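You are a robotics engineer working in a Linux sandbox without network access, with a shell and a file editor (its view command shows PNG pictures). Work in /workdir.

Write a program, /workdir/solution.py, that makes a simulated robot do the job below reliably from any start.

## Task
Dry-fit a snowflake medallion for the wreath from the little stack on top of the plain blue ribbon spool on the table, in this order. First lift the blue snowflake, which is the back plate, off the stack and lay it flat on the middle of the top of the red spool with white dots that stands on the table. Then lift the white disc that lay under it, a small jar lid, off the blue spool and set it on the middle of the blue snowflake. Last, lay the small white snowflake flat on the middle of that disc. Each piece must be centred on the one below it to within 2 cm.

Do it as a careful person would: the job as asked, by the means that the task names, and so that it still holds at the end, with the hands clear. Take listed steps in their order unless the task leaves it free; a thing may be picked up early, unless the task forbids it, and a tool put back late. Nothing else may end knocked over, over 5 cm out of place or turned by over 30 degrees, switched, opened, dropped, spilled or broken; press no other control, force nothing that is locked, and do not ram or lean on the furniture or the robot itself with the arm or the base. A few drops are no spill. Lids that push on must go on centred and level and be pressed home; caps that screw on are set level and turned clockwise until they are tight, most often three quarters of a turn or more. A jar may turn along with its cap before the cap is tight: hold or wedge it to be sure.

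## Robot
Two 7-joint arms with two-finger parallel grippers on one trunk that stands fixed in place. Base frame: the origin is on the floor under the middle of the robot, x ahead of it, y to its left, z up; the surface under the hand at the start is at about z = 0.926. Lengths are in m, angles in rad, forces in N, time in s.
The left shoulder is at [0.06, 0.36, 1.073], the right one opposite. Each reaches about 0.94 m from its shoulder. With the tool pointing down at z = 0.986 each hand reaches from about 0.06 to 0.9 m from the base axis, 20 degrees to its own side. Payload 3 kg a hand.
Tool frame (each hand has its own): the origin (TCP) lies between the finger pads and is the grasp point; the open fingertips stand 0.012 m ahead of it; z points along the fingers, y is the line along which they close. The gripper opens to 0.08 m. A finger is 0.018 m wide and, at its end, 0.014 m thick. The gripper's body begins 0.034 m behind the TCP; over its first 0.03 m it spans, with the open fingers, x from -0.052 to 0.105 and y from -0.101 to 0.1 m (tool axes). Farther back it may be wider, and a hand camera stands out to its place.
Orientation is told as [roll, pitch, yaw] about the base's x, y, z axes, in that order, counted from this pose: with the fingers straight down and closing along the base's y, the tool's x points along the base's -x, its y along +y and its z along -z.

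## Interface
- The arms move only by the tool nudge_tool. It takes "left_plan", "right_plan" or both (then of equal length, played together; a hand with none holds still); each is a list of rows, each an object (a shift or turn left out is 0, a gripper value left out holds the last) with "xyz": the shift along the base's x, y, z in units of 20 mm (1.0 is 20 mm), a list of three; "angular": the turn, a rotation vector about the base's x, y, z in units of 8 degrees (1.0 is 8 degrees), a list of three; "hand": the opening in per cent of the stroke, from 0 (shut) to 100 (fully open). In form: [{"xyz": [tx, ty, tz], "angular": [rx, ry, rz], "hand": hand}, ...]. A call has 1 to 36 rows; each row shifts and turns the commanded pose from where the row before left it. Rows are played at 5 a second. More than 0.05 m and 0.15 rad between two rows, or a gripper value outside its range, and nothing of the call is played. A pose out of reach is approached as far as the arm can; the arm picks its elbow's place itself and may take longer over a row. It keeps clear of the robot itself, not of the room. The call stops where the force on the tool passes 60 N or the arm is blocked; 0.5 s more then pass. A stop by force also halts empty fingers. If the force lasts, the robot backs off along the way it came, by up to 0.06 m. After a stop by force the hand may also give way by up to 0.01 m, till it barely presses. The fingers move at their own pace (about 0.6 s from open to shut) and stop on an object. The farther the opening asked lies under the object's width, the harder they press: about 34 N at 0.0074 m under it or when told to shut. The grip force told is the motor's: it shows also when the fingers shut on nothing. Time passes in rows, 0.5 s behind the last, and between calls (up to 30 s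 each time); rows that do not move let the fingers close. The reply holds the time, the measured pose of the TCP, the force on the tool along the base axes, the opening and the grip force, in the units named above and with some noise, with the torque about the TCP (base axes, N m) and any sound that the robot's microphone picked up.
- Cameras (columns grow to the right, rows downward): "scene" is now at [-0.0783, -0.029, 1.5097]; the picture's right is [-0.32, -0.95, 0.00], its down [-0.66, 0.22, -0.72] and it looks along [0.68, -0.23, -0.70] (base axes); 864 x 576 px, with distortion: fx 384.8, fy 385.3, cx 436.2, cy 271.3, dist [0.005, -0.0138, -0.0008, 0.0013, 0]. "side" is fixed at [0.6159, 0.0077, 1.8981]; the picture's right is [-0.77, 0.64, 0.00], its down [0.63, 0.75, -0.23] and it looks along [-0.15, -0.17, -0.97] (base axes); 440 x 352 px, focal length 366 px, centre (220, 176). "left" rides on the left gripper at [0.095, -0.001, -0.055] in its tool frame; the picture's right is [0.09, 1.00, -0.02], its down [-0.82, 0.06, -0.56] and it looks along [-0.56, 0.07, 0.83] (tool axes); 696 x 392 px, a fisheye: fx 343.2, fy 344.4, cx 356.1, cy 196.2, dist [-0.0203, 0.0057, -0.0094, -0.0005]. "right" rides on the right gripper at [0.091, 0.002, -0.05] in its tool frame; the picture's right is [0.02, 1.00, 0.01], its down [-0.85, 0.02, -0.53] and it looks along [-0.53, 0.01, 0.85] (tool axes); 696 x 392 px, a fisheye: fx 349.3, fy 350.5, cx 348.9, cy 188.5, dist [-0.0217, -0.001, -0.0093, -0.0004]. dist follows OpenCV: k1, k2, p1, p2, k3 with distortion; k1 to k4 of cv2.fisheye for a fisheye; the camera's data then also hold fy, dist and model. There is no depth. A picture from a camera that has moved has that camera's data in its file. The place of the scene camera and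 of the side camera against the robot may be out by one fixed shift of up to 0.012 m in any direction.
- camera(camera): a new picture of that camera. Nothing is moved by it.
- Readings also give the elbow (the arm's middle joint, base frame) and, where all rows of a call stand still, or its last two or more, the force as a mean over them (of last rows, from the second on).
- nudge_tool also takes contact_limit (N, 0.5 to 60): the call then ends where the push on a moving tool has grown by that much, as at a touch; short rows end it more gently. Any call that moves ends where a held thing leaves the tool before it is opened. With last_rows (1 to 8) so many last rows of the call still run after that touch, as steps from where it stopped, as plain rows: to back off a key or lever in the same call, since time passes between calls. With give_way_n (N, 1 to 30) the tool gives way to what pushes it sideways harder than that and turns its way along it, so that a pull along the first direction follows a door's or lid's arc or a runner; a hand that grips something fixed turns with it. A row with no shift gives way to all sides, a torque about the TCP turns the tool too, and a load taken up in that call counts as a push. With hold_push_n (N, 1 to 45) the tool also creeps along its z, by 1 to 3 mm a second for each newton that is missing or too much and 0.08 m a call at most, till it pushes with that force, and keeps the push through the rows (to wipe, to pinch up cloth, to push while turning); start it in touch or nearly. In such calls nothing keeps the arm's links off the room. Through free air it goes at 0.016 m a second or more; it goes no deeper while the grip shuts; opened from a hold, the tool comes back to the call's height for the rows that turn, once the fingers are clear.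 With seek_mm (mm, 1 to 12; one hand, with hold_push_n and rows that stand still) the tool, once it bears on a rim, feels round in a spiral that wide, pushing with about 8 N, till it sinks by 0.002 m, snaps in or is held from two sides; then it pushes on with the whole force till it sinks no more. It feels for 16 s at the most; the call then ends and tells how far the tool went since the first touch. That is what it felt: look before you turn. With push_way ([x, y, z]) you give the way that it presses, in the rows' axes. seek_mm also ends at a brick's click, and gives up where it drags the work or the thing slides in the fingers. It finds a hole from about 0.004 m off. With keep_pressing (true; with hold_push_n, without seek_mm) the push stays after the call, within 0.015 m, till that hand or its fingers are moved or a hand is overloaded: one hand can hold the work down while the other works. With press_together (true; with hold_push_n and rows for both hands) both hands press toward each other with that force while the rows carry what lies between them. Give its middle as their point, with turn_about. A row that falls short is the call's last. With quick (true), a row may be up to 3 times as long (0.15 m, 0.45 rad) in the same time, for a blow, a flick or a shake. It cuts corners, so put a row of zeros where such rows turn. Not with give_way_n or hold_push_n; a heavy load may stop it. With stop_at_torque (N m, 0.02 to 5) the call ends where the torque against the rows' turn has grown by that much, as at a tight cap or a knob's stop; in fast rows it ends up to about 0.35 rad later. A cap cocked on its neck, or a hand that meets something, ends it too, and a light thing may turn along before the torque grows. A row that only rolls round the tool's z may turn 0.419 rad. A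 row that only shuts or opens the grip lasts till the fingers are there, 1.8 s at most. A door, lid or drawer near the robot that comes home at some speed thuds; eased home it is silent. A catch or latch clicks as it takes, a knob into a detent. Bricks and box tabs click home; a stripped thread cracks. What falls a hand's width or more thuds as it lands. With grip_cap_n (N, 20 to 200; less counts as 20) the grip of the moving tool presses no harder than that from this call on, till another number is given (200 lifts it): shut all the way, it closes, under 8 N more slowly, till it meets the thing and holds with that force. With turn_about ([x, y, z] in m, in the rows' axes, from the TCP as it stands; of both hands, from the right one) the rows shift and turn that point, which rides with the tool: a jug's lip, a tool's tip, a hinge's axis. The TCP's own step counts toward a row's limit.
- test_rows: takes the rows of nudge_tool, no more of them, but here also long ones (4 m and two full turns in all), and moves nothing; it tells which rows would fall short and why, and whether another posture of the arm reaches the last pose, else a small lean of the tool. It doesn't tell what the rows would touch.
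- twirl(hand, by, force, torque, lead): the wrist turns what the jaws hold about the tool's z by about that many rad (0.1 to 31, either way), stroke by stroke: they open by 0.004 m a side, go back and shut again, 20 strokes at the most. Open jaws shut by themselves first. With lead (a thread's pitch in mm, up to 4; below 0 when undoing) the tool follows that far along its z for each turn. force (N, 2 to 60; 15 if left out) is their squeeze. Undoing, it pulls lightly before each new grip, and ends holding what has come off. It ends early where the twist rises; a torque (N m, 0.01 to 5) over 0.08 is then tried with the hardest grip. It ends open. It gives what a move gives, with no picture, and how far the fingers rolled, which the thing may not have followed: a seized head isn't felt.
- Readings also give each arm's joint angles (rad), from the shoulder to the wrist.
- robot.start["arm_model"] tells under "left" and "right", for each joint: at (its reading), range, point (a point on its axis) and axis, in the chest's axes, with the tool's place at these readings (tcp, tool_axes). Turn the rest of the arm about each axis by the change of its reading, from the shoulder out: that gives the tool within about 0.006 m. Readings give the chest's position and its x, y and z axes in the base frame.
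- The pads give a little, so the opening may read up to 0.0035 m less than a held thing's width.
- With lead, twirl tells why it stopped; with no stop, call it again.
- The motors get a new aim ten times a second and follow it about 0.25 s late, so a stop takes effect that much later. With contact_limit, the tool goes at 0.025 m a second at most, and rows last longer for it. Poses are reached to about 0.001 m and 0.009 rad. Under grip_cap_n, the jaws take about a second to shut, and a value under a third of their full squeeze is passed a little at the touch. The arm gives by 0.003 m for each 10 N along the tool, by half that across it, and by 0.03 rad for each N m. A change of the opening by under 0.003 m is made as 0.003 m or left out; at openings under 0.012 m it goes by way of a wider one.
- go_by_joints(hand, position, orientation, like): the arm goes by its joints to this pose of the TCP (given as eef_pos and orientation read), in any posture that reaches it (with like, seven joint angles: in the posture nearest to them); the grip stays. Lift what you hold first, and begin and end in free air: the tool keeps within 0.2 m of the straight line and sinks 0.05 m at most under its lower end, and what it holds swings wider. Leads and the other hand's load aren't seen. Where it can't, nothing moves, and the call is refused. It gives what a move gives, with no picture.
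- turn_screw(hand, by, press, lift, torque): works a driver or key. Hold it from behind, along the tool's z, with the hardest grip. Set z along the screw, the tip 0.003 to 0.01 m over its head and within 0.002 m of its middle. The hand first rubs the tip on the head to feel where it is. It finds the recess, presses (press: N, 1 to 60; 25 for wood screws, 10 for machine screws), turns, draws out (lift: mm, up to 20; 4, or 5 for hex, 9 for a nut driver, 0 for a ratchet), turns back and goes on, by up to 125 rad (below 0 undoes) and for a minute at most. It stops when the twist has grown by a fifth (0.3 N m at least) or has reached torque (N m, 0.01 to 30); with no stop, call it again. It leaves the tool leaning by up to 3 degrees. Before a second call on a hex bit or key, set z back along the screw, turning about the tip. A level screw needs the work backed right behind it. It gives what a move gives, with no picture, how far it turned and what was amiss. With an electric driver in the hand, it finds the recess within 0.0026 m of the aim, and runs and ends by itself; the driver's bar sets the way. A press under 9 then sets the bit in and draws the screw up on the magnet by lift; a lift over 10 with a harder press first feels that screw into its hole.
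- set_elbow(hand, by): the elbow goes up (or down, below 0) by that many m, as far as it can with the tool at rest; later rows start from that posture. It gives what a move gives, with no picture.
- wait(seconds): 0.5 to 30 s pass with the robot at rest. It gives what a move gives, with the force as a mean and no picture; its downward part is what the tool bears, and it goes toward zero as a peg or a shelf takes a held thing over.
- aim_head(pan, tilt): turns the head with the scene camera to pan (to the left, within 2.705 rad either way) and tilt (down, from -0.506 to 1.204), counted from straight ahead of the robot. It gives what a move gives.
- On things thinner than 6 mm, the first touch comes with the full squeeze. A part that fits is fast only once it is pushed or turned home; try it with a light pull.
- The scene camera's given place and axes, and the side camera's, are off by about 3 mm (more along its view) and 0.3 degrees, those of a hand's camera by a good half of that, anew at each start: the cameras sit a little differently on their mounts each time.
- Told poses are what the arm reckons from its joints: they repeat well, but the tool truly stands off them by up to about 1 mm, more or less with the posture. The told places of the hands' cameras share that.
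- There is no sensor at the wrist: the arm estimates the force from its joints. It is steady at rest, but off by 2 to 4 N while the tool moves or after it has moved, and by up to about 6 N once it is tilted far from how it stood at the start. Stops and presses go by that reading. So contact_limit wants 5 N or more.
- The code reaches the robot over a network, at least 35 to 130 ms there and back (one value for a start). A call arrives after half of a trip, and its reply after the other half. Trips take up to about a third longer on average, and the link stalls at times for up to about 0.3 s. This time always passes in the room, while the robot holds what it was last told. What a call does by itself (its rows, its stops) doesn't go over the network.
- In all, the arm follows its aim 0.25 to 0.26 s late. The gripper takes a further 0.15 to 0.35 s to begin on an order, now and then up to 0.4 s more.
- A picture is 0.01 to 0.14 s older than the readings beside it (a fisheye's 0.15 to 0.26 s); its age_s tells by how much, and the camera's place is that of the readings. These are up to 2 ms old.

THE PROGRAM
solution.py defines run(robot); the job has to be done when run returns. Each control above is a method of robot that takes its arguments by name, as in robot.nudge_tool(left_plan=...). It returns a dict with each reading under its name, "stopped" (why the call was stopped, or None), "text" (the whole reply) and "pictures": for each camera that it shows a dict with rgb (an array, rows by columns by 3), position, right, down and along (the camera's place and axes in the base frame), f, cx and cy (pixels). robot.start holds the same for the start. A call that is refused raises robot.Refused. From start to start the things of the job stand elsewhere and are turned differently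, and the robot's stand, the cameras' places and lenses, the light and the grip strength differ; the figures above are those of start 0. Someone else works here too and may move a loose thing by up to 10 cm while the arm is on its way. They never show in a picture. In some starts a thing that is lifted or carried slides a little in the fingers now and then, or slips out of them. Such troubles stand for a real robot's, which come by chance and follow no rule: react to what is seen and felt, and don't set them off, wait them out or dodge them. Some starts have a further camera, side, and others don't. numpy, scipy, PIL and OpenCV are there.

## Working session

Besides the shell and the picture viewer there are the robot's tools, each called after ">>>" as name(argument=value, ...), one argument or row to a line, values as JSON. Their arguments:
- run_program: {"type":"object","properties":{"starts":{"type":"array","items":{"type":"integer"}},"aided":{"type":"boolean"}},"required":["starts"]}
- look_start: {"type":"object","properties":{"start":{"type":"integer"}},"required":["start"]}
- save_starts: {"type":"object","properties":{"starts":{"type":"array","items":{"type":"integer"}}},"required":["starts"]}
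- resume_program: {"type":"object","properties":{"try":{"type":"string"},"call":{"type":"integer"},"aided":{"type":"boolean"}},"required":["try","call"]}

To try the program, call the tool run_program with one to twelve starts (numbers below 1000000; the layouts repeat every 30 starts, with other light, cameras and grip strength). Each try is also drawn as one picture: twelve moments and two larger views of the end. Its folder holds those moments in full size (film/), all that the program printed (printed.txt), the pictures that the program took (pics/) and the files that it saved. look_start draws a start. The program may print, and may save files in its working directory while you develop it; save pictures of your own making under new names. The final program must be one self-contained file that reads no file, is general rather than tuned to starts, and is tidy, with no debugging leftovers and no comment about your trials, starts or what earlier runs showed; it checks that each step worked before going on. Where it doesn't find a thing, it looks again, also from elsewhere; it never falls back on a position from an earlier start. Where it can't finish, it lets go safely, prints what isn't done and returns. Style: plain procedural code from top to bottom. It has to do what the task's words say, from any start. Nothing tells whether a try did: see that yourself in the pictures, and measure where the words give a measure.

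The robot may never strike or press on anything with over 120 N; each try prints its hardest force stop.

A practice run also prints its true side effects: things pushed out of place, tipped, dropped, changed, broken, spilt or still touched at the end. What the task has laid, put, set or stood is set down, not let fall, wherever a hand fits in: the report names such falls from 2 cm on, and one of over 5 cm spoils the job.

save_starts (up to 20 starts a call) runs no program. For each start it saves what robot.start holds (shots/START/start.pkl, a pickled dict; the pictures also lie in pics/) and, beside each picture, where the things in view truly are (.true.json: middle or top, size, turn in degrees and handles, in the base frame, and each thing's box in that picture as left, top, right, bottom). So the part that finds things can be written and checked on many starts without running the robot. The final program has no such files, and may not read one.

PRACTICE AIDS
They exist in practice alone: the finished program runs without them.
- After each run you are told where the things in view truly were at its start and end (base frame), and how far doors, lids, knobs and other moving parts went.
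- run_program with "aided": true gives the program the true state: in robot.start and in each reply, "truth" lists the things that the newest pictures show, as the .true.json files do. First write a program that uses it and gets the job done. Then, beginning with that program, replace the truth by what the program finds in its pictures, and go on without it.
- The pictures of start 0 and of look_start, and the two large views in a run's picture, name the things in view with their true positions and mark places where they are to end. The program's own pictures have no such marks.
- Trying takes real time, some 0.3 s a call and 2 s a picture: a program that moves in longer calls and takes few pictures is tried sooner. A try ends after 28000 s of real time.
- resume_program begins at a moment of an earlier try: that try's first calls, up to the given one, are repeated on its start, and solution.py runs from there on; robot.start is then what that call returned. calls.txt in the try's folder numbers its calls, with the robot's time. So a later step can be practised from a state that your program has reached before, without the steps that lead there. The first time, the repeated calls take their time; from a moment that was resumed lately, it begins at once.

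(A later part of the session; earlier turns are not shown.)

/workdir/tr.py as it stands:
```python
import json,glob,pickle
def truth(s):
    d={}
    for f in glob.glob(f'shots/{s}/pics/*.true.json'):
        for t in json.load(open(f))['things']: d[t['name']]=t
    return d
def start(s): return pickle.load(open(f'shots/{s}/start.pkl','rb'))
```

View /workdir/runs/003_start10/pics/000_scene.png

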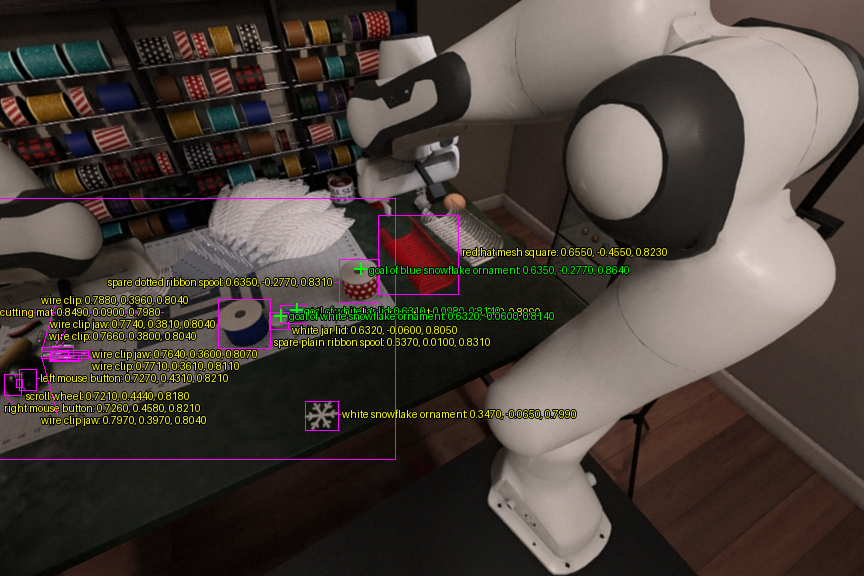

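View /workdir/pics/scenes1.png

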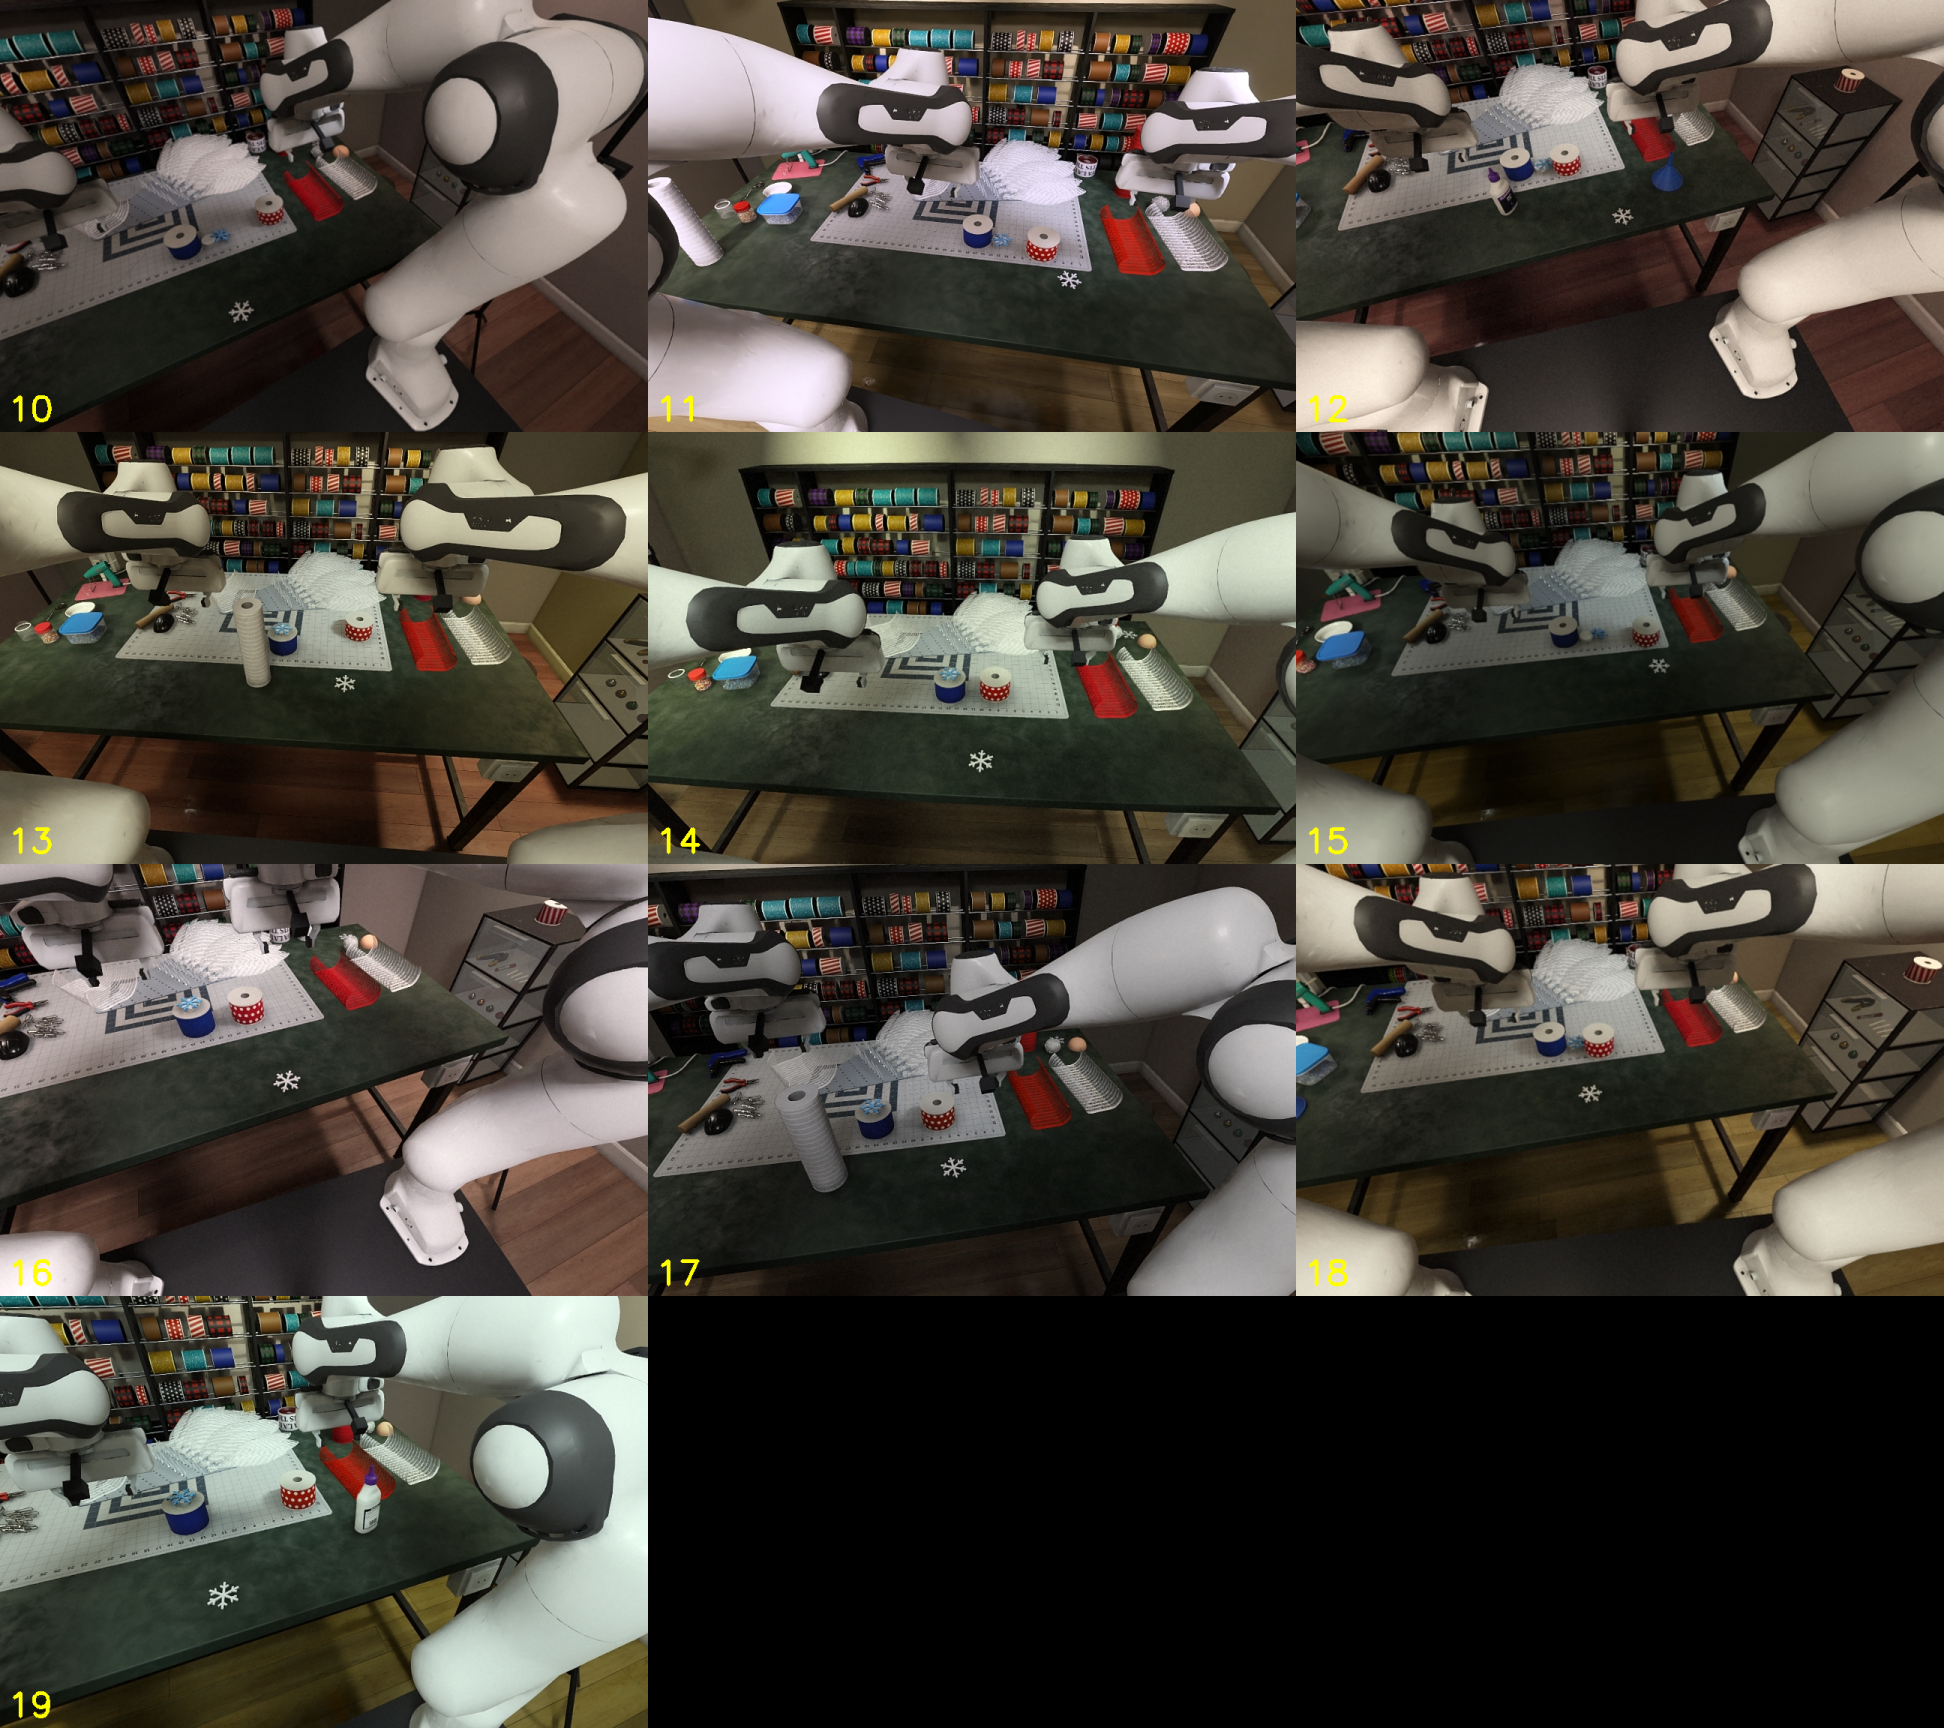

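View /workdir/pics/scenes2.png

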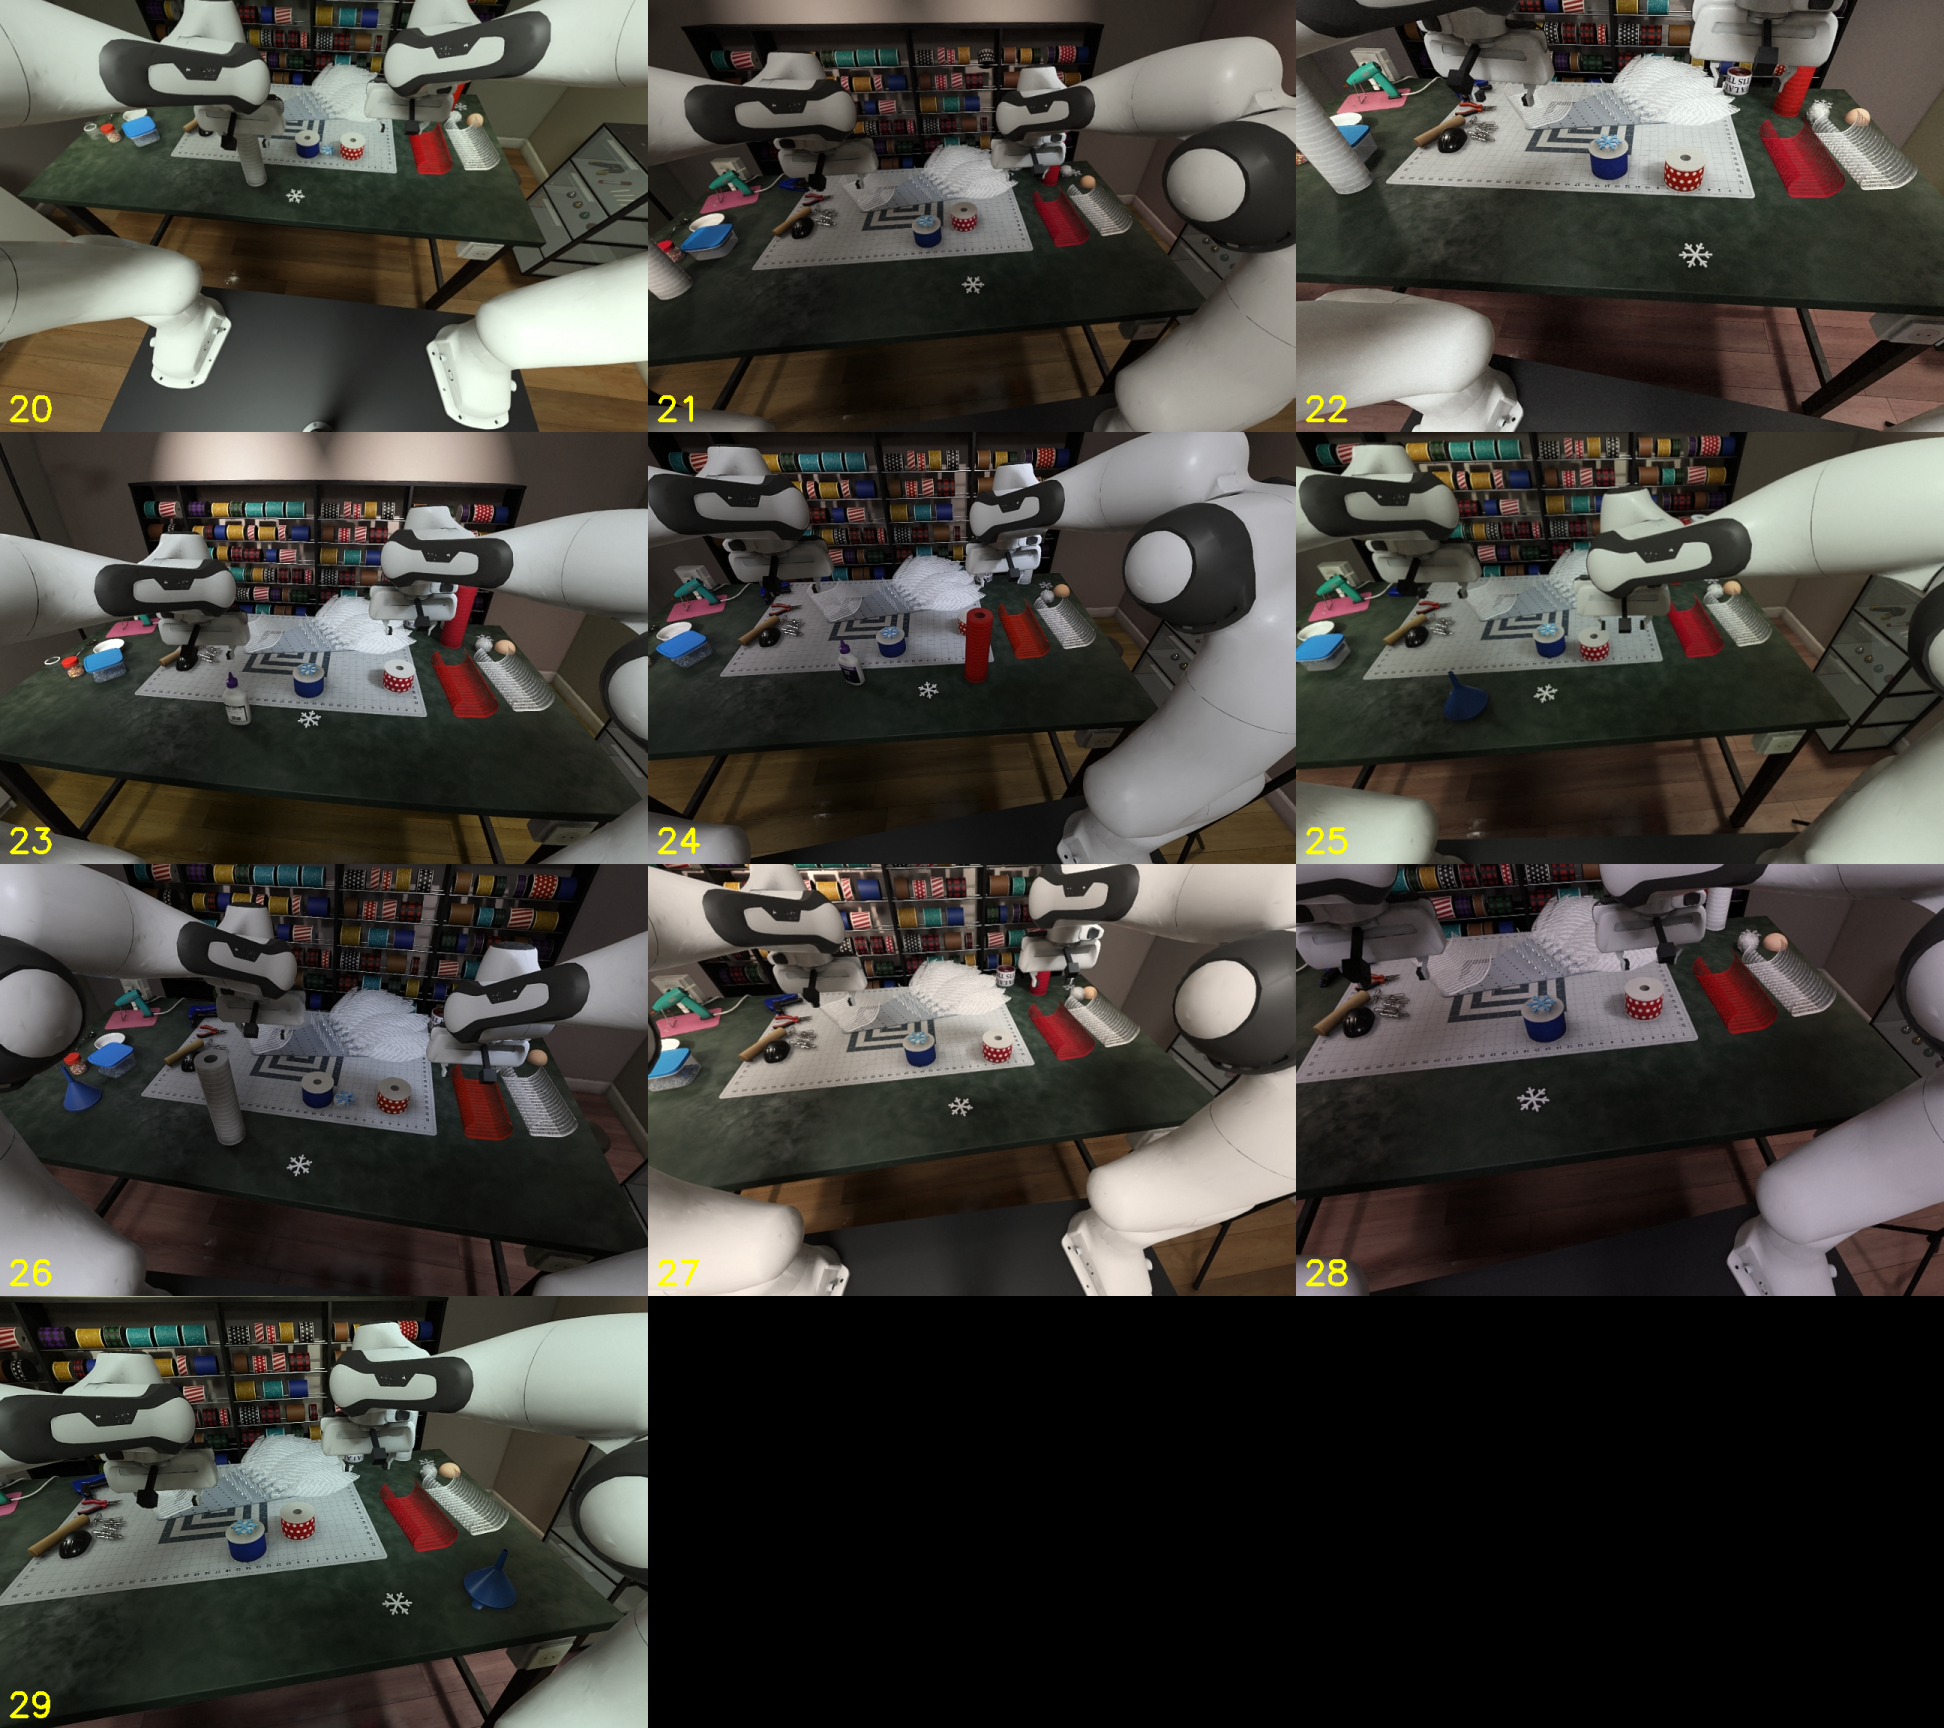

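```bash
cd /workdir; python3 -c "
from tr import *
import numpy as np
for s in range(40):
    d=truth(s); st=start(s)
    g=lambda n:np.array(d[n]['centre'][:2])
    b,r,l,w,p=[g(n) for n in ['blue snowflake ornament','spare dotted ribbon spool','white jar lid','white snowflake ornament','spare plain ribbon spool']]
    tz=d['white snowflake ornament']['foot_top_z'][0]
    print(s,'tz',tz,'hands',round(st['left_eef_pos'][2]-tz,3),round(st['right_eef_pos'][2]-tz,3),'spools',np.round(r-p,3),round(np.linalg.norm(r-p),3), 'cam',st['pictures']['scene']['position'],st['pictures']['scene']['f'],st['pictures']['left']['f'],st['pictures']['right']['f'])
    for n in ['glue bottle','funnel','white mesh roll','red mesh roll']:
        if n in d:
            o=g(n); print('     ',n,o,d[n]['size'],'B',np.round(o-b,2),'R',np.round(o-r,2),'W',np.round(o-w,2), 'L',np.round(o-st['left_eef_pos'][:2],2), 'R',np.round(o-st['right_eef_pos'][:2],2))
"
python3 -c "
from tr import *
import numpy as np
for s in range(0,40,3):
    st=start(s)
    for h in ['left','right']:
        A=np.array(st['arm_model'][h]['tool_axes']); c=st['pictures'][h]
        print(s,h,np.round((c['position']-st[h+'_eef_pos'])*[-1,1,-1],4),np.round(c['along']*[-1,1,-1],2),np.round(c['right']*[-1,1,-1],2),c['rgb'].shape)
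"
```

```text
0 tz 0.926 hands 0.264 0.319 spools [ 0.08  -0.189] 0.205 cam [-0.0783 -0.029   1.5097] 384.8 343.2 349.3
      funnel [ 0.413 -0.534] [0.145, 0.124, 0.134] B [-0.26 -0.61] R [-0.34 -0.42] W [-0.05 -0.22] L [-0.13 -0.68] R [-0.15 -0.21]
1 tz 0.943 hands 0.249 0.277 spools [ 0.12  -0.185] 0.221 cam [-0.0755 -0.0195  1.5099] 377.7 349.4 343.8
2 tz 0.97 hands 0.267 0.309 spools [-0.048 -0.256] 0.26 cam [-0.0669 -0.0088  1.5241] 434.9 374.2 343.3
      white mesh roll [ 0.472 -0.458] [0.079, 0.079, 0.287] B [-0.22 -0.48] R [-0.17 -0.23] W [ 0.07 -0.18] L [-0.02 -0.64] R [-0.09 -0.06]
3 tz 0.808 hands 0.292 0.275 spools [ 0.069 -0.168] 0.182 cam [-0.0754 -0.0414  1.5247] 433.6 338.0 336.1
      glue bottle [0.569 0.029] [0.063, 0.04, 0.166] B [-0.12  0.12] R [-0.21  0.19] W [0.06 0.22] L [-0.04 -0.15] R [0.11 0.3 ]
      red mesh roll [ 0.424 -0.407] [0.081, 0.081, 0.254] B [-0.27 -0.31] R [-0.35 -0.25] W [-0.09 -0.22] L [-0.18 -0.59] R [-0.04 -0.14]
4 tz 0.886 hands 0.261 0.321 spools [ 0.036 -0.218] 0.221 cam [-0.075  -0.0213  1.5115] 421.4 365.3 360.2
      glue bottle [ 0.52  -0.269] [0.068, 0.043, 0.179] B [-0.17 -0.4 ] R [-0.21 -0.18] W [ 0.1  -0.14] L [-0.08 -0.57] R [-0.05 -0.05]
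5 tz 0.881 hands 0.236 0.333 spools [-0.018 -0.245] 0.246 cam [-6.4700e-02 -1.0000e-04  1.5288e+00] 374.7 348.8 363.8
      glue bottle [ 0.55  -0.378] [0.068, 0.043, 0.181] B [-0.14 -0.5 ] R [-0.13 -0.25] W [ 0.01 -0.13] L [ 0.03 -0.56] R [-0.08 -0.16]
6 tz 0.837 hands 0.289 0.232 spools [-0.01  -0.279] 0.279 cam [-0.081   0.0036  1.4988] 372.6 351.7 334.2
      funnel [ 0.482 -0.367] [0.13, 0.111, 0.121] B [-0.18 -0.46] R [-0.17 -0.18] W [ 0.12 -0.27] L [-0.04 -0.6 ] R [-0.1  -0.13]
7 tz 0.91 hands 0.279 0.292 spools [ 0.084 -0.145] 0.168 cam [-0.0828 -0.0285  1.5028] 466.7 368.1 346.6
8 tz 0.915 hands 0.287 0.308 spools [ 0.062 -0.145] 0.158 cam [-0.0682  0.0104  1.5212] 466.9 341.2 364.4
9 tz 0.836 hands 0.234 0.318 spools [ 0.067 -0.164] 0.177 cam [-0.0758 -0.0272  1.5129] 404.5 357.7 369.0
      glue bottle [0.522 0.274] [0.064, 0.041, 0.17] B [-0.17  0.14] R [-0.24  0.3 ] W [-0.01  0.4 ] L [-0.03 -0.03] R [-0.06  0.42]
      funnel [ 0.508 -0.335] [0.131, 0.112, 0.121] B [-0.19 -0.47] R [-0.25 -0.31] W [-0.03 -0.21] L [-0.05 -0.64] R [-0.07 -0.18]
10 tz 0.797 hands 0.247 0.296 spools [-0.002 -0.287] 0.287 cam [-0.0863 -0.0456  1.509 ] 387.2 368.3 352.5
11 tz 0.823 hands 0.306 0.273 spools [-0.009 -0.205] 0.205 cam [-0.0723  0.0229  1.5171] 414.7 351.5 380.8
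12 tz 0.808 hands 0.219 0.271 spools [-0.012 -0.157] 0.157 cam [-0.0847 -0.018   1.4967] 389.8 357.4 380.3
      glue bottle [0.534 0.204] [0.062, 0.039, 0.164] B [-0.16  0.12] R [-0.14  0.19] W [0.11 0.33] L [ 0.01 -0.09] R [0.06 0.41]
      funnel [ 0.549 -0.304] [0.12, 0.102, 0.115] B [-0.14 -0.39] R [-0.12 -0.32] W [ 0.12 -0.18] L [ 0.03 -0.6 ] R [ 0.08 -0.1 ]
13 tz 0.837 hands 0.301 0.33 spools [ 0.088 -0.255] 0.27 cam [-0.0703  0.0064  1.5159] 406.1 386.4 353.6
      white mesh roll [0.556 0.201] [0.074, 0.074, 0.263] B [-0.14  0.06] R [-0.23  0.31] W [0.01 0.26] L [ 0.05 -0.13] R [0.08 0.39]
14 tz 0.835 hands 0.258 0.239 spools [ 0.011 -0.137] 0.137 cam [-0.0662  0.0045  1.525 ] 443.0 359.6 356.5
15 tz 0.796 hands 0.213 0.245 spools [-0.024 -0.271] 0.272 cam [-0.075  -0.0078  1.5078] 407.1 373.1 351.2
16 tz 0.957 hands 0.27 0.31 spools [ 0.016 -0.159] 0.16 cam [-0.0824 -0.0255  1.502 ] 364.2 369.7 342.8
17 tz 0.837 hands 0.307 0.227 spools [-0.011 -0.171] 0.171 cam [-0.0694 -0.0243  1.5243] 465.7 375.5 353.9
      white mesh roll [0.543 0.202] [0.083, 0.083, 0.254] B [-0.14  0.12] R [-0.13  0.29] W [0.05 0.3 ] L [-0.1  -0.03] R [0.02 0.36]
18 tz 0.815 hands 0.242 0.294 spools [-0.022 -0.148] 0.15 cam [-0.0786 -0.0099  1.5028] 435.9 344.7 364.6
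19 tz 0.942 hands 0.238 0.255 spools [-0.008 -0.313] 0.313 cam [-0.0745 -0.0354  1.5209] 437.4 354.9 373.2
      glue bottle [ 0.512 -0.395] [0.07, 0.045, 0.193] B [-0.19 -0.45] R [-0.18 -0.13] W [ 0.09 -0.4 ] L [-0.02 -0.56] R [-0.05 -0.07]
20 tz 0.817 hands 0.272 0.273 spools [ 0.004 -0.172] 0.172 cam [-0.084   0.0083  1.4955] 346.3 346.7 363.0
      white mesh roll [0.551 0.3  ] [0.073, 0.073, 0.264] B [-0.17  0.25] R [-0.17  0.34] W [0.07 0.15] L [0.13 0.06] R [0.04 0.44]
21 tz 0.854 hands 0.309 0.263 spools [ 0.062 -0.131] 0.145 cam [-0.0689 -0.0125  1.5202] 371.6 368.8 349.5
22 tz 0.947 hands 0.296 0.337 spools [-0.014 -0.204] 0.204 cam [-0.075   0.0155  1.5096] 433.2 363.5 375.0
23 tz 0.884 hands 0.258 0.299 spools [ 0.029 -0.302] 0.303 cam [-0.0645  0.0017  1.5296] 389.9 357.0 367.7
      glue bottle [0.549 0.259] [0.068, 0.043, 0.181] B [-0.15  0.2 ] R [-0.18  0.5 ] W [-0.01  0.21] L [ 0.03 -0.02] R [-0.03  0.46]
24 tz 0.821 hands 0.329 0.284 spools [ 0.063 -0.297] 0.304 cam [-0.0728 -0.0152  1.5133] 380.5 362.8 356.1
      glue bottle [0.581 0.2  ] [0.064, 0.041, 0.169] B [-0.13  0.12] R [-0.19  0.42] W [0.08 0.23] L [-0.02 -0.07] R [-0.05  0.46]
      red mesh roll [ 0.542 -0.185] [0.073, 0.073, 0.237] B [-0.17 -0.27] R [-0.23  0.03] W [ 0.04 -0.16] L [-0.05 -0.45] R [-0.09  0.08]
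25 tz 0.858 hands 0.302 0.242 spools [-0.021 -0.143] 0.145 cam [-0.0706 -0.0017  1.5151] 402.9 349.7 375.0
      funnel [0.46 0.4 ] [0.131, 0.112, 0.125] B [-0.22  0.21] R [-0.2   0.35] W [-0.03  0.22] L [-0.07  0.02] R [-0.02  0.43]
26 tz 0.807 hands 0.255 0.22 spools [-0.006 -0.219] 0.219 cam [-0.0717  0.0078  1.5137] 455.3 371.3 365.2
      white mesh roll [0.496 0.3  ] [0.075, 0.075, 0.254] B [-0.15  0.3 ] R [-0.15  0.44] W [0.08 0.2 ] L [-0.11  0.1 ] R [-0.05  0.57]
27 tz 0.92 hands 0.242 0.273 spools [-0.013 -0.269] 0.269 cam [-0.0758 -0.0097  1.5069] 338.7 330.7 369.8
28 tz 0.897 hands 0.284 0.246 spools [ 0.025 -0.264] 0.265 cam [-0.079  -0.0197  1.5046] 480.8 358.4 366.9
29 tz 0.905 hands 0.259 0.29 spools [ 0.073 -0.146] 0.163 cam [-0.0664 -0.0113  1.5259] 424.4 365.0 374.1
      funnel [ 0.406 -0.468] [0.142, 0.121, 0.132] B [-0.22 -0.6 ] R [-0.29 -0.46] W [ 0.01 -0.23] L [-0.1  -0.71] R [-0.16 -0.29]
30 tz 0.926 hands 0.278 0.301 spools [ 0.08  -0.189] 0.205 cam [-0.0657 -0.0059  1.5268] 364.1 332.1 369.2
      funnel [ 0.413 -0.534] [0.145, 0.124, 0.134] B [-0.26 -0.61] R [-0.34 -0.42] W [-0.05 -0.22] L [-0.21 -0.7 ] R [-0.12 -0.23]
31 tz 0.943 hands 0.26 0.318 spools [ 0.12  -0.185] 0.221 cam [-0.0734  0.0277  1.5178] 407.5 340.4 351.0
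32 tz 0.97 hands 0.313 0.239 spools [-0.048 -0.256] 0.26 cam [-0.066  -0.0185  1.5302] 360.0 324.3 337.7
33 tz 0.808 hands 0.266 0.319 spools [ 0.069 -0.168] 0.182 cam [-0.0826  0.017   1.4988] 384.7 330.2 331.4
      glue bottle [0.574 0.065] [0.063, 0.04, 0.166] B [-0.12  0.14] R [-0.2   0.22] W [0.06 0.26] L [ 0.01 -0.04] R [0.1  0.37]
      red mesh roll [ 0.424 -0.407] [0.081, 0.081, 0.254] B [-0.27 -0.34] R [-0.35 -0.25] W [-0.09 -0.22] L [-0.14 -0.51] R [-0.05 -0.1 ]
34 tz 0.886 hands 0.321 0.32 spools [ 0.036 -0.218] 0.221 cam [-0.0715 -0.0122  1.5149] 408.4 332.0 366.3
      glue bottle [ 0.52  -0.269] [0.068, 0.043, 0.179] B [-0.17 -0.4 ] R [-0.21 -0.18] W [ 0.1  -0.14] L [-0.08 -0.53] R [-0.07 -0.06]
35 tz 0.881 hands 0.245 0.318 spools [-0.018 -0.245] 0.246 cam [-0.0695  0.005   1.5174] 400.5 323.4 338.2
      glue bottle [ 0.55  -0.378] [0.068, 0.043, 0.181] B [-0.14 -0.5 ] R [-0.13 -0.25] W [ 0.01 -0.13] L [-0.07 -0.7 ] R [-0.05 -0.05]
36 tz 0.837 hands 0.319 0.33 spools [-0.01  -0.279] 0.279 cam [-0.0819 -0.0232  1.5018] 361.7 376.0 378.0
      funnel [ 0.482 -0.367] [0.13, 0.111, 0.121] B [-0.18 -0.46] R [-0.17 -0.18] W [ 0.12 -0.27] L [-0.12 -0.58] R [-0.03 -0.2 ]
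37 tz 0.91 hands 0.304 0.318 spools [ 0.084 -0.145] 0.168 cam [-0.0817  0.0033  1.4979] 374.6 340.7 370.2
38 tz 0.915 hands 0.249 0.303 spools [ 0.062 -0.145] 0.158 cam [-0.0804 -0.0168  1.5016] 433.1 359.8 371.3
39 tz 0.836 hands 0.323 0.238 spools [ 0.067 -0.164] 0.177 cam [-0.0696 -0.0142  1.5192] 408.5 357.0 366.7
      glue bottle [0.522 0.274] [0.064, 0.041, 0.17] B [-0.17  0.14] R [-0.24  0.3 ] W [-0.01  0.4 ] L [-0.05 -0.06] R [-0.07  0.51]
      funnel [ 0.508 -0.335] [0.131, 0.112, 0.121] B [-0.19 -0.47] R [-0.25 -0.31] W [-0.03 -0.21] L [-0.07 -0.67] R [-0.09 -0.1 ]
0 left [ 0.0937 -0.002  -0.0568] [-0.55  0.06  0.83] [ 0.08  1.   -0.02] (392, 696, 3)
0 right [ 0.0912  0.0023 -0.0509] [-0.53  0.01  0.85] [0.02 1.   0.01] (392, 696, 3)
3 left [ 0.0859  0.003  -0.0554] [-0.52  0.04  0.85] [ 0.01  1.   -0.04] (392, 696, 3)
3 right [ 0.0844 -0.0009 -0.0506] [-0.51  0.05  0.86] [0.1 1.  0. ] (392, 696, 3)
6 left [ 0.0865 -0.0072 -0.0512] [-0.57  0.07  0.82] [-0.01  1.   -0.09] (392, 696, 3)
6 right [ 0.0829 -0.001  -0.0516] [-0.53 -0.03  0.85] [0.07 0.99 0.08] (392, 696, 3)
9 left [ 0.0912 -0.0068 -0.0566] [-0.6   0.07  0.79] [ 0.06  1.   -0.04] (392, 696, 3)
9 right [ 0.0914 -0.0025 -0.0502] [-0.55 -0.03  0.84] [-0.09  1.   -0.02] (392, 696, 3)
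12 left [ 0.0819  0.0018 -0.0538] [-0.49  0.03  0.87] [0.1  0.99 0.03] (392, 696, 3)
12 right [ 0.0951 -0.0001 -0.0555] [-0.57  0.01  0.82] [0.07 1.   0.03] (392, 696, 3)
15 left [ 0.0864 -0.0045 -0.0543] [-0.63  0.05  0.78] [ 0.02  1.   -0.05] (392, 696, 3)
15 right [ 0.0909 -0.0015 -0.053 ] [-0.57  0.04  0.82] [ 0.04  1.   -0.01] (392, 696, 3)
18 left [ 0.0841 -0.0021 -0.0554] [-0.52 -0.03  0.85] [-0.08  1.   -0.02] (392, 696, 3)
18 right [ 0.0894  0.0012 -0.0504] [-0.59  0.06  0.81] [ 0.    1.   -0.07] (392, 696, 3)
21 left [ 0.0847 -0.0063 -0.0517] [-0.57 -0.05  0.82] [-0.01  1.    0.06] (392, 696, 3)
21 right [ 0.09   -0.004  -0.0563] [-0.53  0.04  0.85] [ 0.03  1.   -0.03] (392, 696, 3)
24 left [ 0.0837 -0.0018 -0.0529] [-0.62  0.06  0.79] [-0.01  1.   -0.08] (392, 696, 3)
24 right [ 0.0956  0.0007 -0.0563] [-0.57  0.03  0.82] [-0.01  1.   -0.04] (392, 696, 3)
27 left [ 0.089   0.0016 -0.0513] [-0.5  -0.03  0.86] [-0.09  1.   -0.01] (392, 696, 3)
27 right [ 0.0846 -0.0041 -0.0515] [-0.5  -0.02  0.86] [0.08 0.99 0.07] (392, 696, 3)
30 left [ 0.0837  0.0023 -0.0515] [-0.62  0.01  0.78] [-0.03  1.   -0.04] (392, 696, 3)
30 right [ 0.0861  0.0027 -0.0509] [-0.61  0.01  0.79] [ 0.01  1.   -0.  ] (392, 696, 3)
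33 left [ 0.0869 -0.0047 -0.0524] [-0.53 -0.03  0.85] [-0.02  1.    0.02] (392, 696, 3)
33 right [ 0.088   0.0033 -0.0523] [-0.6  -0.07  0.8 ] [-0.07  1.    0.03] (392, 696, 3)
36 left [ 0.0848  0.0031 -0.0556] [-0.56 -0.04  0.83] [-0.05  1.    0.02] (392, 696, 3)
36 right [ 0.0872 -0.0053 -0.0565] [-0.5  -0.03  0.87] [0.04 1.   0.05] (392, 696, 3)
39 left [ 0.0836 -0.0048 -0.0521] [-0.62 -0.    0.78] [-0.03  1.   -0.02] (392, 696, 3)
39 right [ 0.0876 -0.0045 -0.0536] [-0.6  -0.06  0.8 ] [-0.03  1.    0.05] (392, 696, 3)
```

```bash
cd /workdir; cat > base_exp.py <<'E'
import numpy as np, pickle, time
from scipy.spatial.transform import Rotation as Rot
DOWN=np.diag([-1.,1.,-1.])
S={}
def T(name):
    return S['truth'][name]
def note(r):
    S['r']=r
    for t in (r.get('truth') or []):
        if isinstance(t,dict): S.setdefault('truth',{})[t['name']]=t
    return r
def pose(h):
    r=S['r']; return np.array(r[h+'_eef_pos']), Rot.from_euler('xyz',r[h+'_orientation']).as_matrix()@DOWN
def ori(yaw,pitch=0.,roll=0.):
    return Rot.from_euler('xyz',[roll,pitch,yaw]).as_matrix()@DOWN
def move(robot,h,p=None,R=None,hand=None,step=0.04,hold=0,**kw):
    p0,R0=pose(h)
    d=np.zeros(3) if p is None else np.array(p)-p0
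    w=np.zeros(3) if R is None else Rot.from_matrix(R@R0.T).as_rotvec()
    n=int(max(1,np.ceil(np.linalg.norm(d)/step),np.ceil(np.linalg.norm(w)/0.13)))
    row={'xyz':(d/n/0.02).tolist(),'angular':(np.degrees(w)/n/8).tolist()}
    if hand is not None: row['hand']=hand
    return note(robot.nudge_tool(**{h+'_plan':[row]*n+[{'xyz':[0,0,0]}]*hold},**kw))
def show(tag,h):
    r=S['r']; print(tag,r['time_s'],r[h+'_eef_pos'],r[h+'_orientation'],'F',r[h+'_ft_force'],'T',r[h+'_wrist_torque'],'open',r[h+'_opening'],r[h+'_grip_force'],r['stopped'],list(r['pictures']))
E
cat base_exp.py > solution.py; cat >> solution.py <<'E'
def run(robot):
    print(type(robot.start.get('truth')), str(robot.start.get('truth'))[:300])
    note(robot.start); h='right'
    w=T('white snowflake ornament'); c=np.array(w['centre']); tz=w['foot_top_z'][0]
    t=time.time(); r=move(robot,h,c+[0,0,0.15],ori(0)); print(time.time()-t); print(r['text']); print(list(r.keys())); show('hover',h)
    t=time.time(); r=robot.camera(camera='right'); print(time.time()-t, r['text'], list(r.keys()), list(r['pictures']))
    move(robot,h,c+[0.03,0,0.03],ori(0,0.55)); robot.camera(camera='right'); show('close',h)
    yaw=np.radians((w['yaw']+30)%60-30)
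    move(robot,h,c+[0,0,0.04],ori(yaw)); robot.camera(camera='right'); show('close',h)
    r=move(robot,h,c+[0,0,0.0],None,step=0.002,contact_limit=6); show('touch',h); print(r['text'])
    note(robot.wait(seconds=0.5)); show('wait',h)
    for i in range(3):
        note(robot.nudge_tool(right_plan=[{'xyz':[0,0,0.035]},{},{},{}])); show('up',h)
    r=move(robot,h,hand=0,hold=4,grip_cap_n=20); show('grip',h); print(r['text'])
    robot.camera(camera='right')
    p,_=pose(h)
    move(robot,h,p+[0,0,0.05]); show('lift',h); note(robot.camera(camera='right')); print(T('white snowflake ornament'))
    move(robot,h,p); move(robot,h,hand=100); move(robot,h,p+[0,0,0.03]);
    note(robot.camera(camera='right')); w=T('white snowflake ornament'); print(w)
    yaw=np.radians((w['yaw']+30)%60-30+30)
    p[:2]=w['centre'][:2]
    move(robot,h,p+[0,0,0.03],ori(yaw)); move(robot,h,p,contact_limit=6); show('down',h)
    r=move(robot,h,hand=0,hold=4); show('grip',h)
    robot.camera(camera='right')
    move(robot,h,p+[0,0,0.05]); show('lift',h); note(robot.camera(camera='right')); print(T('white snowflake ornament'))
    move(robot,h,p); move(robot,h,hand=100); move(robot,h,p+[0,0,0.3])
    r=robot.test_rows(right_plan=[{'xyz':[10,25,0]},{'xyz':[10,0,-10]}]); print({k:v for k,v in r.items() if k!='pictures'})
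    move(robot,h,[0.35,-0.1,1.3],ori(np.pi/2))
    r=robot.aim_head(pan=-0.2,tilt=0.3); print(r['text'],list(r['pictures']))
    robot.camera(camera='scene')
E
```

```text
(no output)
```

>>> run_program(
  starts=[0],
  aided=true,
)

```text
start 0: the program crashed; ended at 19 s after 15 calls; force stops 0; side effects: snowflake is still touched; picture: runs/004_start0/film.png
truly, at the start (base frame, m): blue snowflake ornament middle [0.677, 0.076, 1.016], turned -95.0 degrees; spare dotted ribbon spool middle [0.757, -0.113, 0.965], turned -5.0 degrees; white jar lid middle [0.677, 0.076, 1.008], turned -95.0 degrees; white snowflake ornament middle [0.458, -0.315, 0.928], turned -175.0 degrees; spare plain ribbon spool middle [0.677, 0.076, 0.965], turned -95.0 degrees; red hat mesh square middle [0.687, -0.458, 0.955], its own corners [[0.548, -0.404, 0.994], [0.545, -0.491, 1.01], [0.826, -0.507, 1.013], [0.829, -0.413, 0.995]], 54% lying open; funnel middle [0.413, -0.534, 0.993], turned 127.0 degrees
truly, at the end (base frame, m): blue snowflake ornament middle [0.677, 0.076, 1.016], turned -95.0 degrees; spare dotted ribbon spool middle [0.757, -0.113, 0.965], turned -5.0 degrees; white jar lid middle [0.677, 0.076, 1.008], turned -95.0 degrees; white snowflake ornament middle [0.458, -0.314, 0.978], turned -175.0 degrees; funnel middle [0.413, -0.534, 0.993], turned 127.0 degrees; spare plain ribbon spool middle [0.677, 0.076, 0.965], turned -95.0 degrees; red hat mesh square middle [0.687, -0.458, 0.955], its own corners [[0.548, -0.404, 0.994], [0.545, -0.491, 1.01], [0.826, -0.507, 1.013], [0.829, -0.413, 0.995]], 54% lying open; mesh square middle [0.715, -0.649, 0.955], its own corners [[0.572, -0.605, 0.994], [0.575, -0.692, 1.01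], [0.857, -0.688, 1.013], [0.854, -0.594, 0.995]], 54% lying open
w's line, as far along as the tool got
wait 10.4 [0.4579, -0.3144, 0.938] [0.002, 0.004, 0.085] F [-0.8, -1.5, 2.2] T [0.11, -0.06, 0.07] open 0.0799 0.1 None []
up 11.9 [0.4579, -0.3144, 0.938] [0.002, 0.004, 0.085] F [-0.8, -1.4, 2.2] T [0.11, -0.05, 0.06] open 0.0799 0.0 None []
up 13.3 [0.4578, -0.3147, 0.9393] [0.002, 0.004, 0.087] F [-0.6, -0.9, 1.2] T [0.02, -0.06, 0.0] open 0.0799 0.2 None []
up 14.7 [0.4578, -0.3147, 0.94] [0.002, 0.004, 0.087] F [-0.8, -1.4, 0.6] T [0.03, -0.04, 0.05] open 0.0799 0.0 None []
grip 17.5 [0.4578, -0.3147, 0.9399] [0.002, 0.004, 0.087] F [-0.7, -1.5, 0.7] T [0.04, -0.03, 0.04] open 0.0575 19.2 None []
time_s: 17.5
left_eef_pos: [0.543, 0.1445, 1.1904]
left_orientation: [-0.002, 0.003, -0.004]
left_ft_force: [-1.8, -0.2, -1.2]
left_mean force: [-1.75, -0.14, -1.26]
left_wrist_torque: [-0.02, -0.25, 0.08]
left_opening: 0.0799
left_grip_force: 0.1
left_joint angles: [0.318, -0.106, 0.096, 1.885, 0.012, 1.367, 0.407]
left_elbow: [0.103, 0.3369, 1.396]
right_eef_pos: [0.4578, -0.3147, 0.9399]
right_orientation: [0.002, 0.004, 0.087]
right_ft_force: [-0.7, -1.5, 0.7]
right_mean force: [-0.74, -1.42, 0.63]
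right_wrist_torque: [0.04, -0.03, 0.04]
right_opening: 0.0575
right_grip_force: 19.2
right_joint angles: [0.047, -0.22, 0.07, 2.698, 0.028, 0.667, 0.007]
right_elbow: [0.0709, -0.3539, 1.399]
right joints allow a turn about the tool's z of: [2.094, -3.84]
chest position: [-0.0, -0.0, 1.073]
chest axes: [[1.0, 0.0, 0.0], [0.0, 1.0, 0.0], [0.0, 0.0, 1.0]]
head pan, tilt: [-0.326, 0.773]
lift 18.7 [0.4582, -0.3141, 0.99] [0.002, 0.005, 0.087] F [1.0, -1.5, -1.1] T [0.14, 0.22, 0.03] open 0.0575 19.2 None []
{'name': 'white snowflake ornament', 'centre': [0.458, -0.314, 0.978], 'size': [0.073, 0.063, 0.004], 'yaw': -175.0, 'tilt': 0, 'foot_top_z': [0.976, 0.98]}
Traceback (most recent call last):
  File "solution.py", line 43, in run
    move(robot,h,p); move(robot,h,hand=100); move(robot,h,p+[0,0,0.03]);
    ~~~~^^^^^^^^^^^
  File "solution.py", line 17, in move
    p0,R0=pose(h)
          ~~~~^^^
  File "solution.py", line 13, in pose
    r=S['r']; return np.array(r[h+'_eef_pos']), Rot.from_euler('xyz',r[h+'_orientation']).as_matrix()@DOWN
                              ~^^^^^^^^^^^^^^
KeyError: 'right_eef_pos'
```

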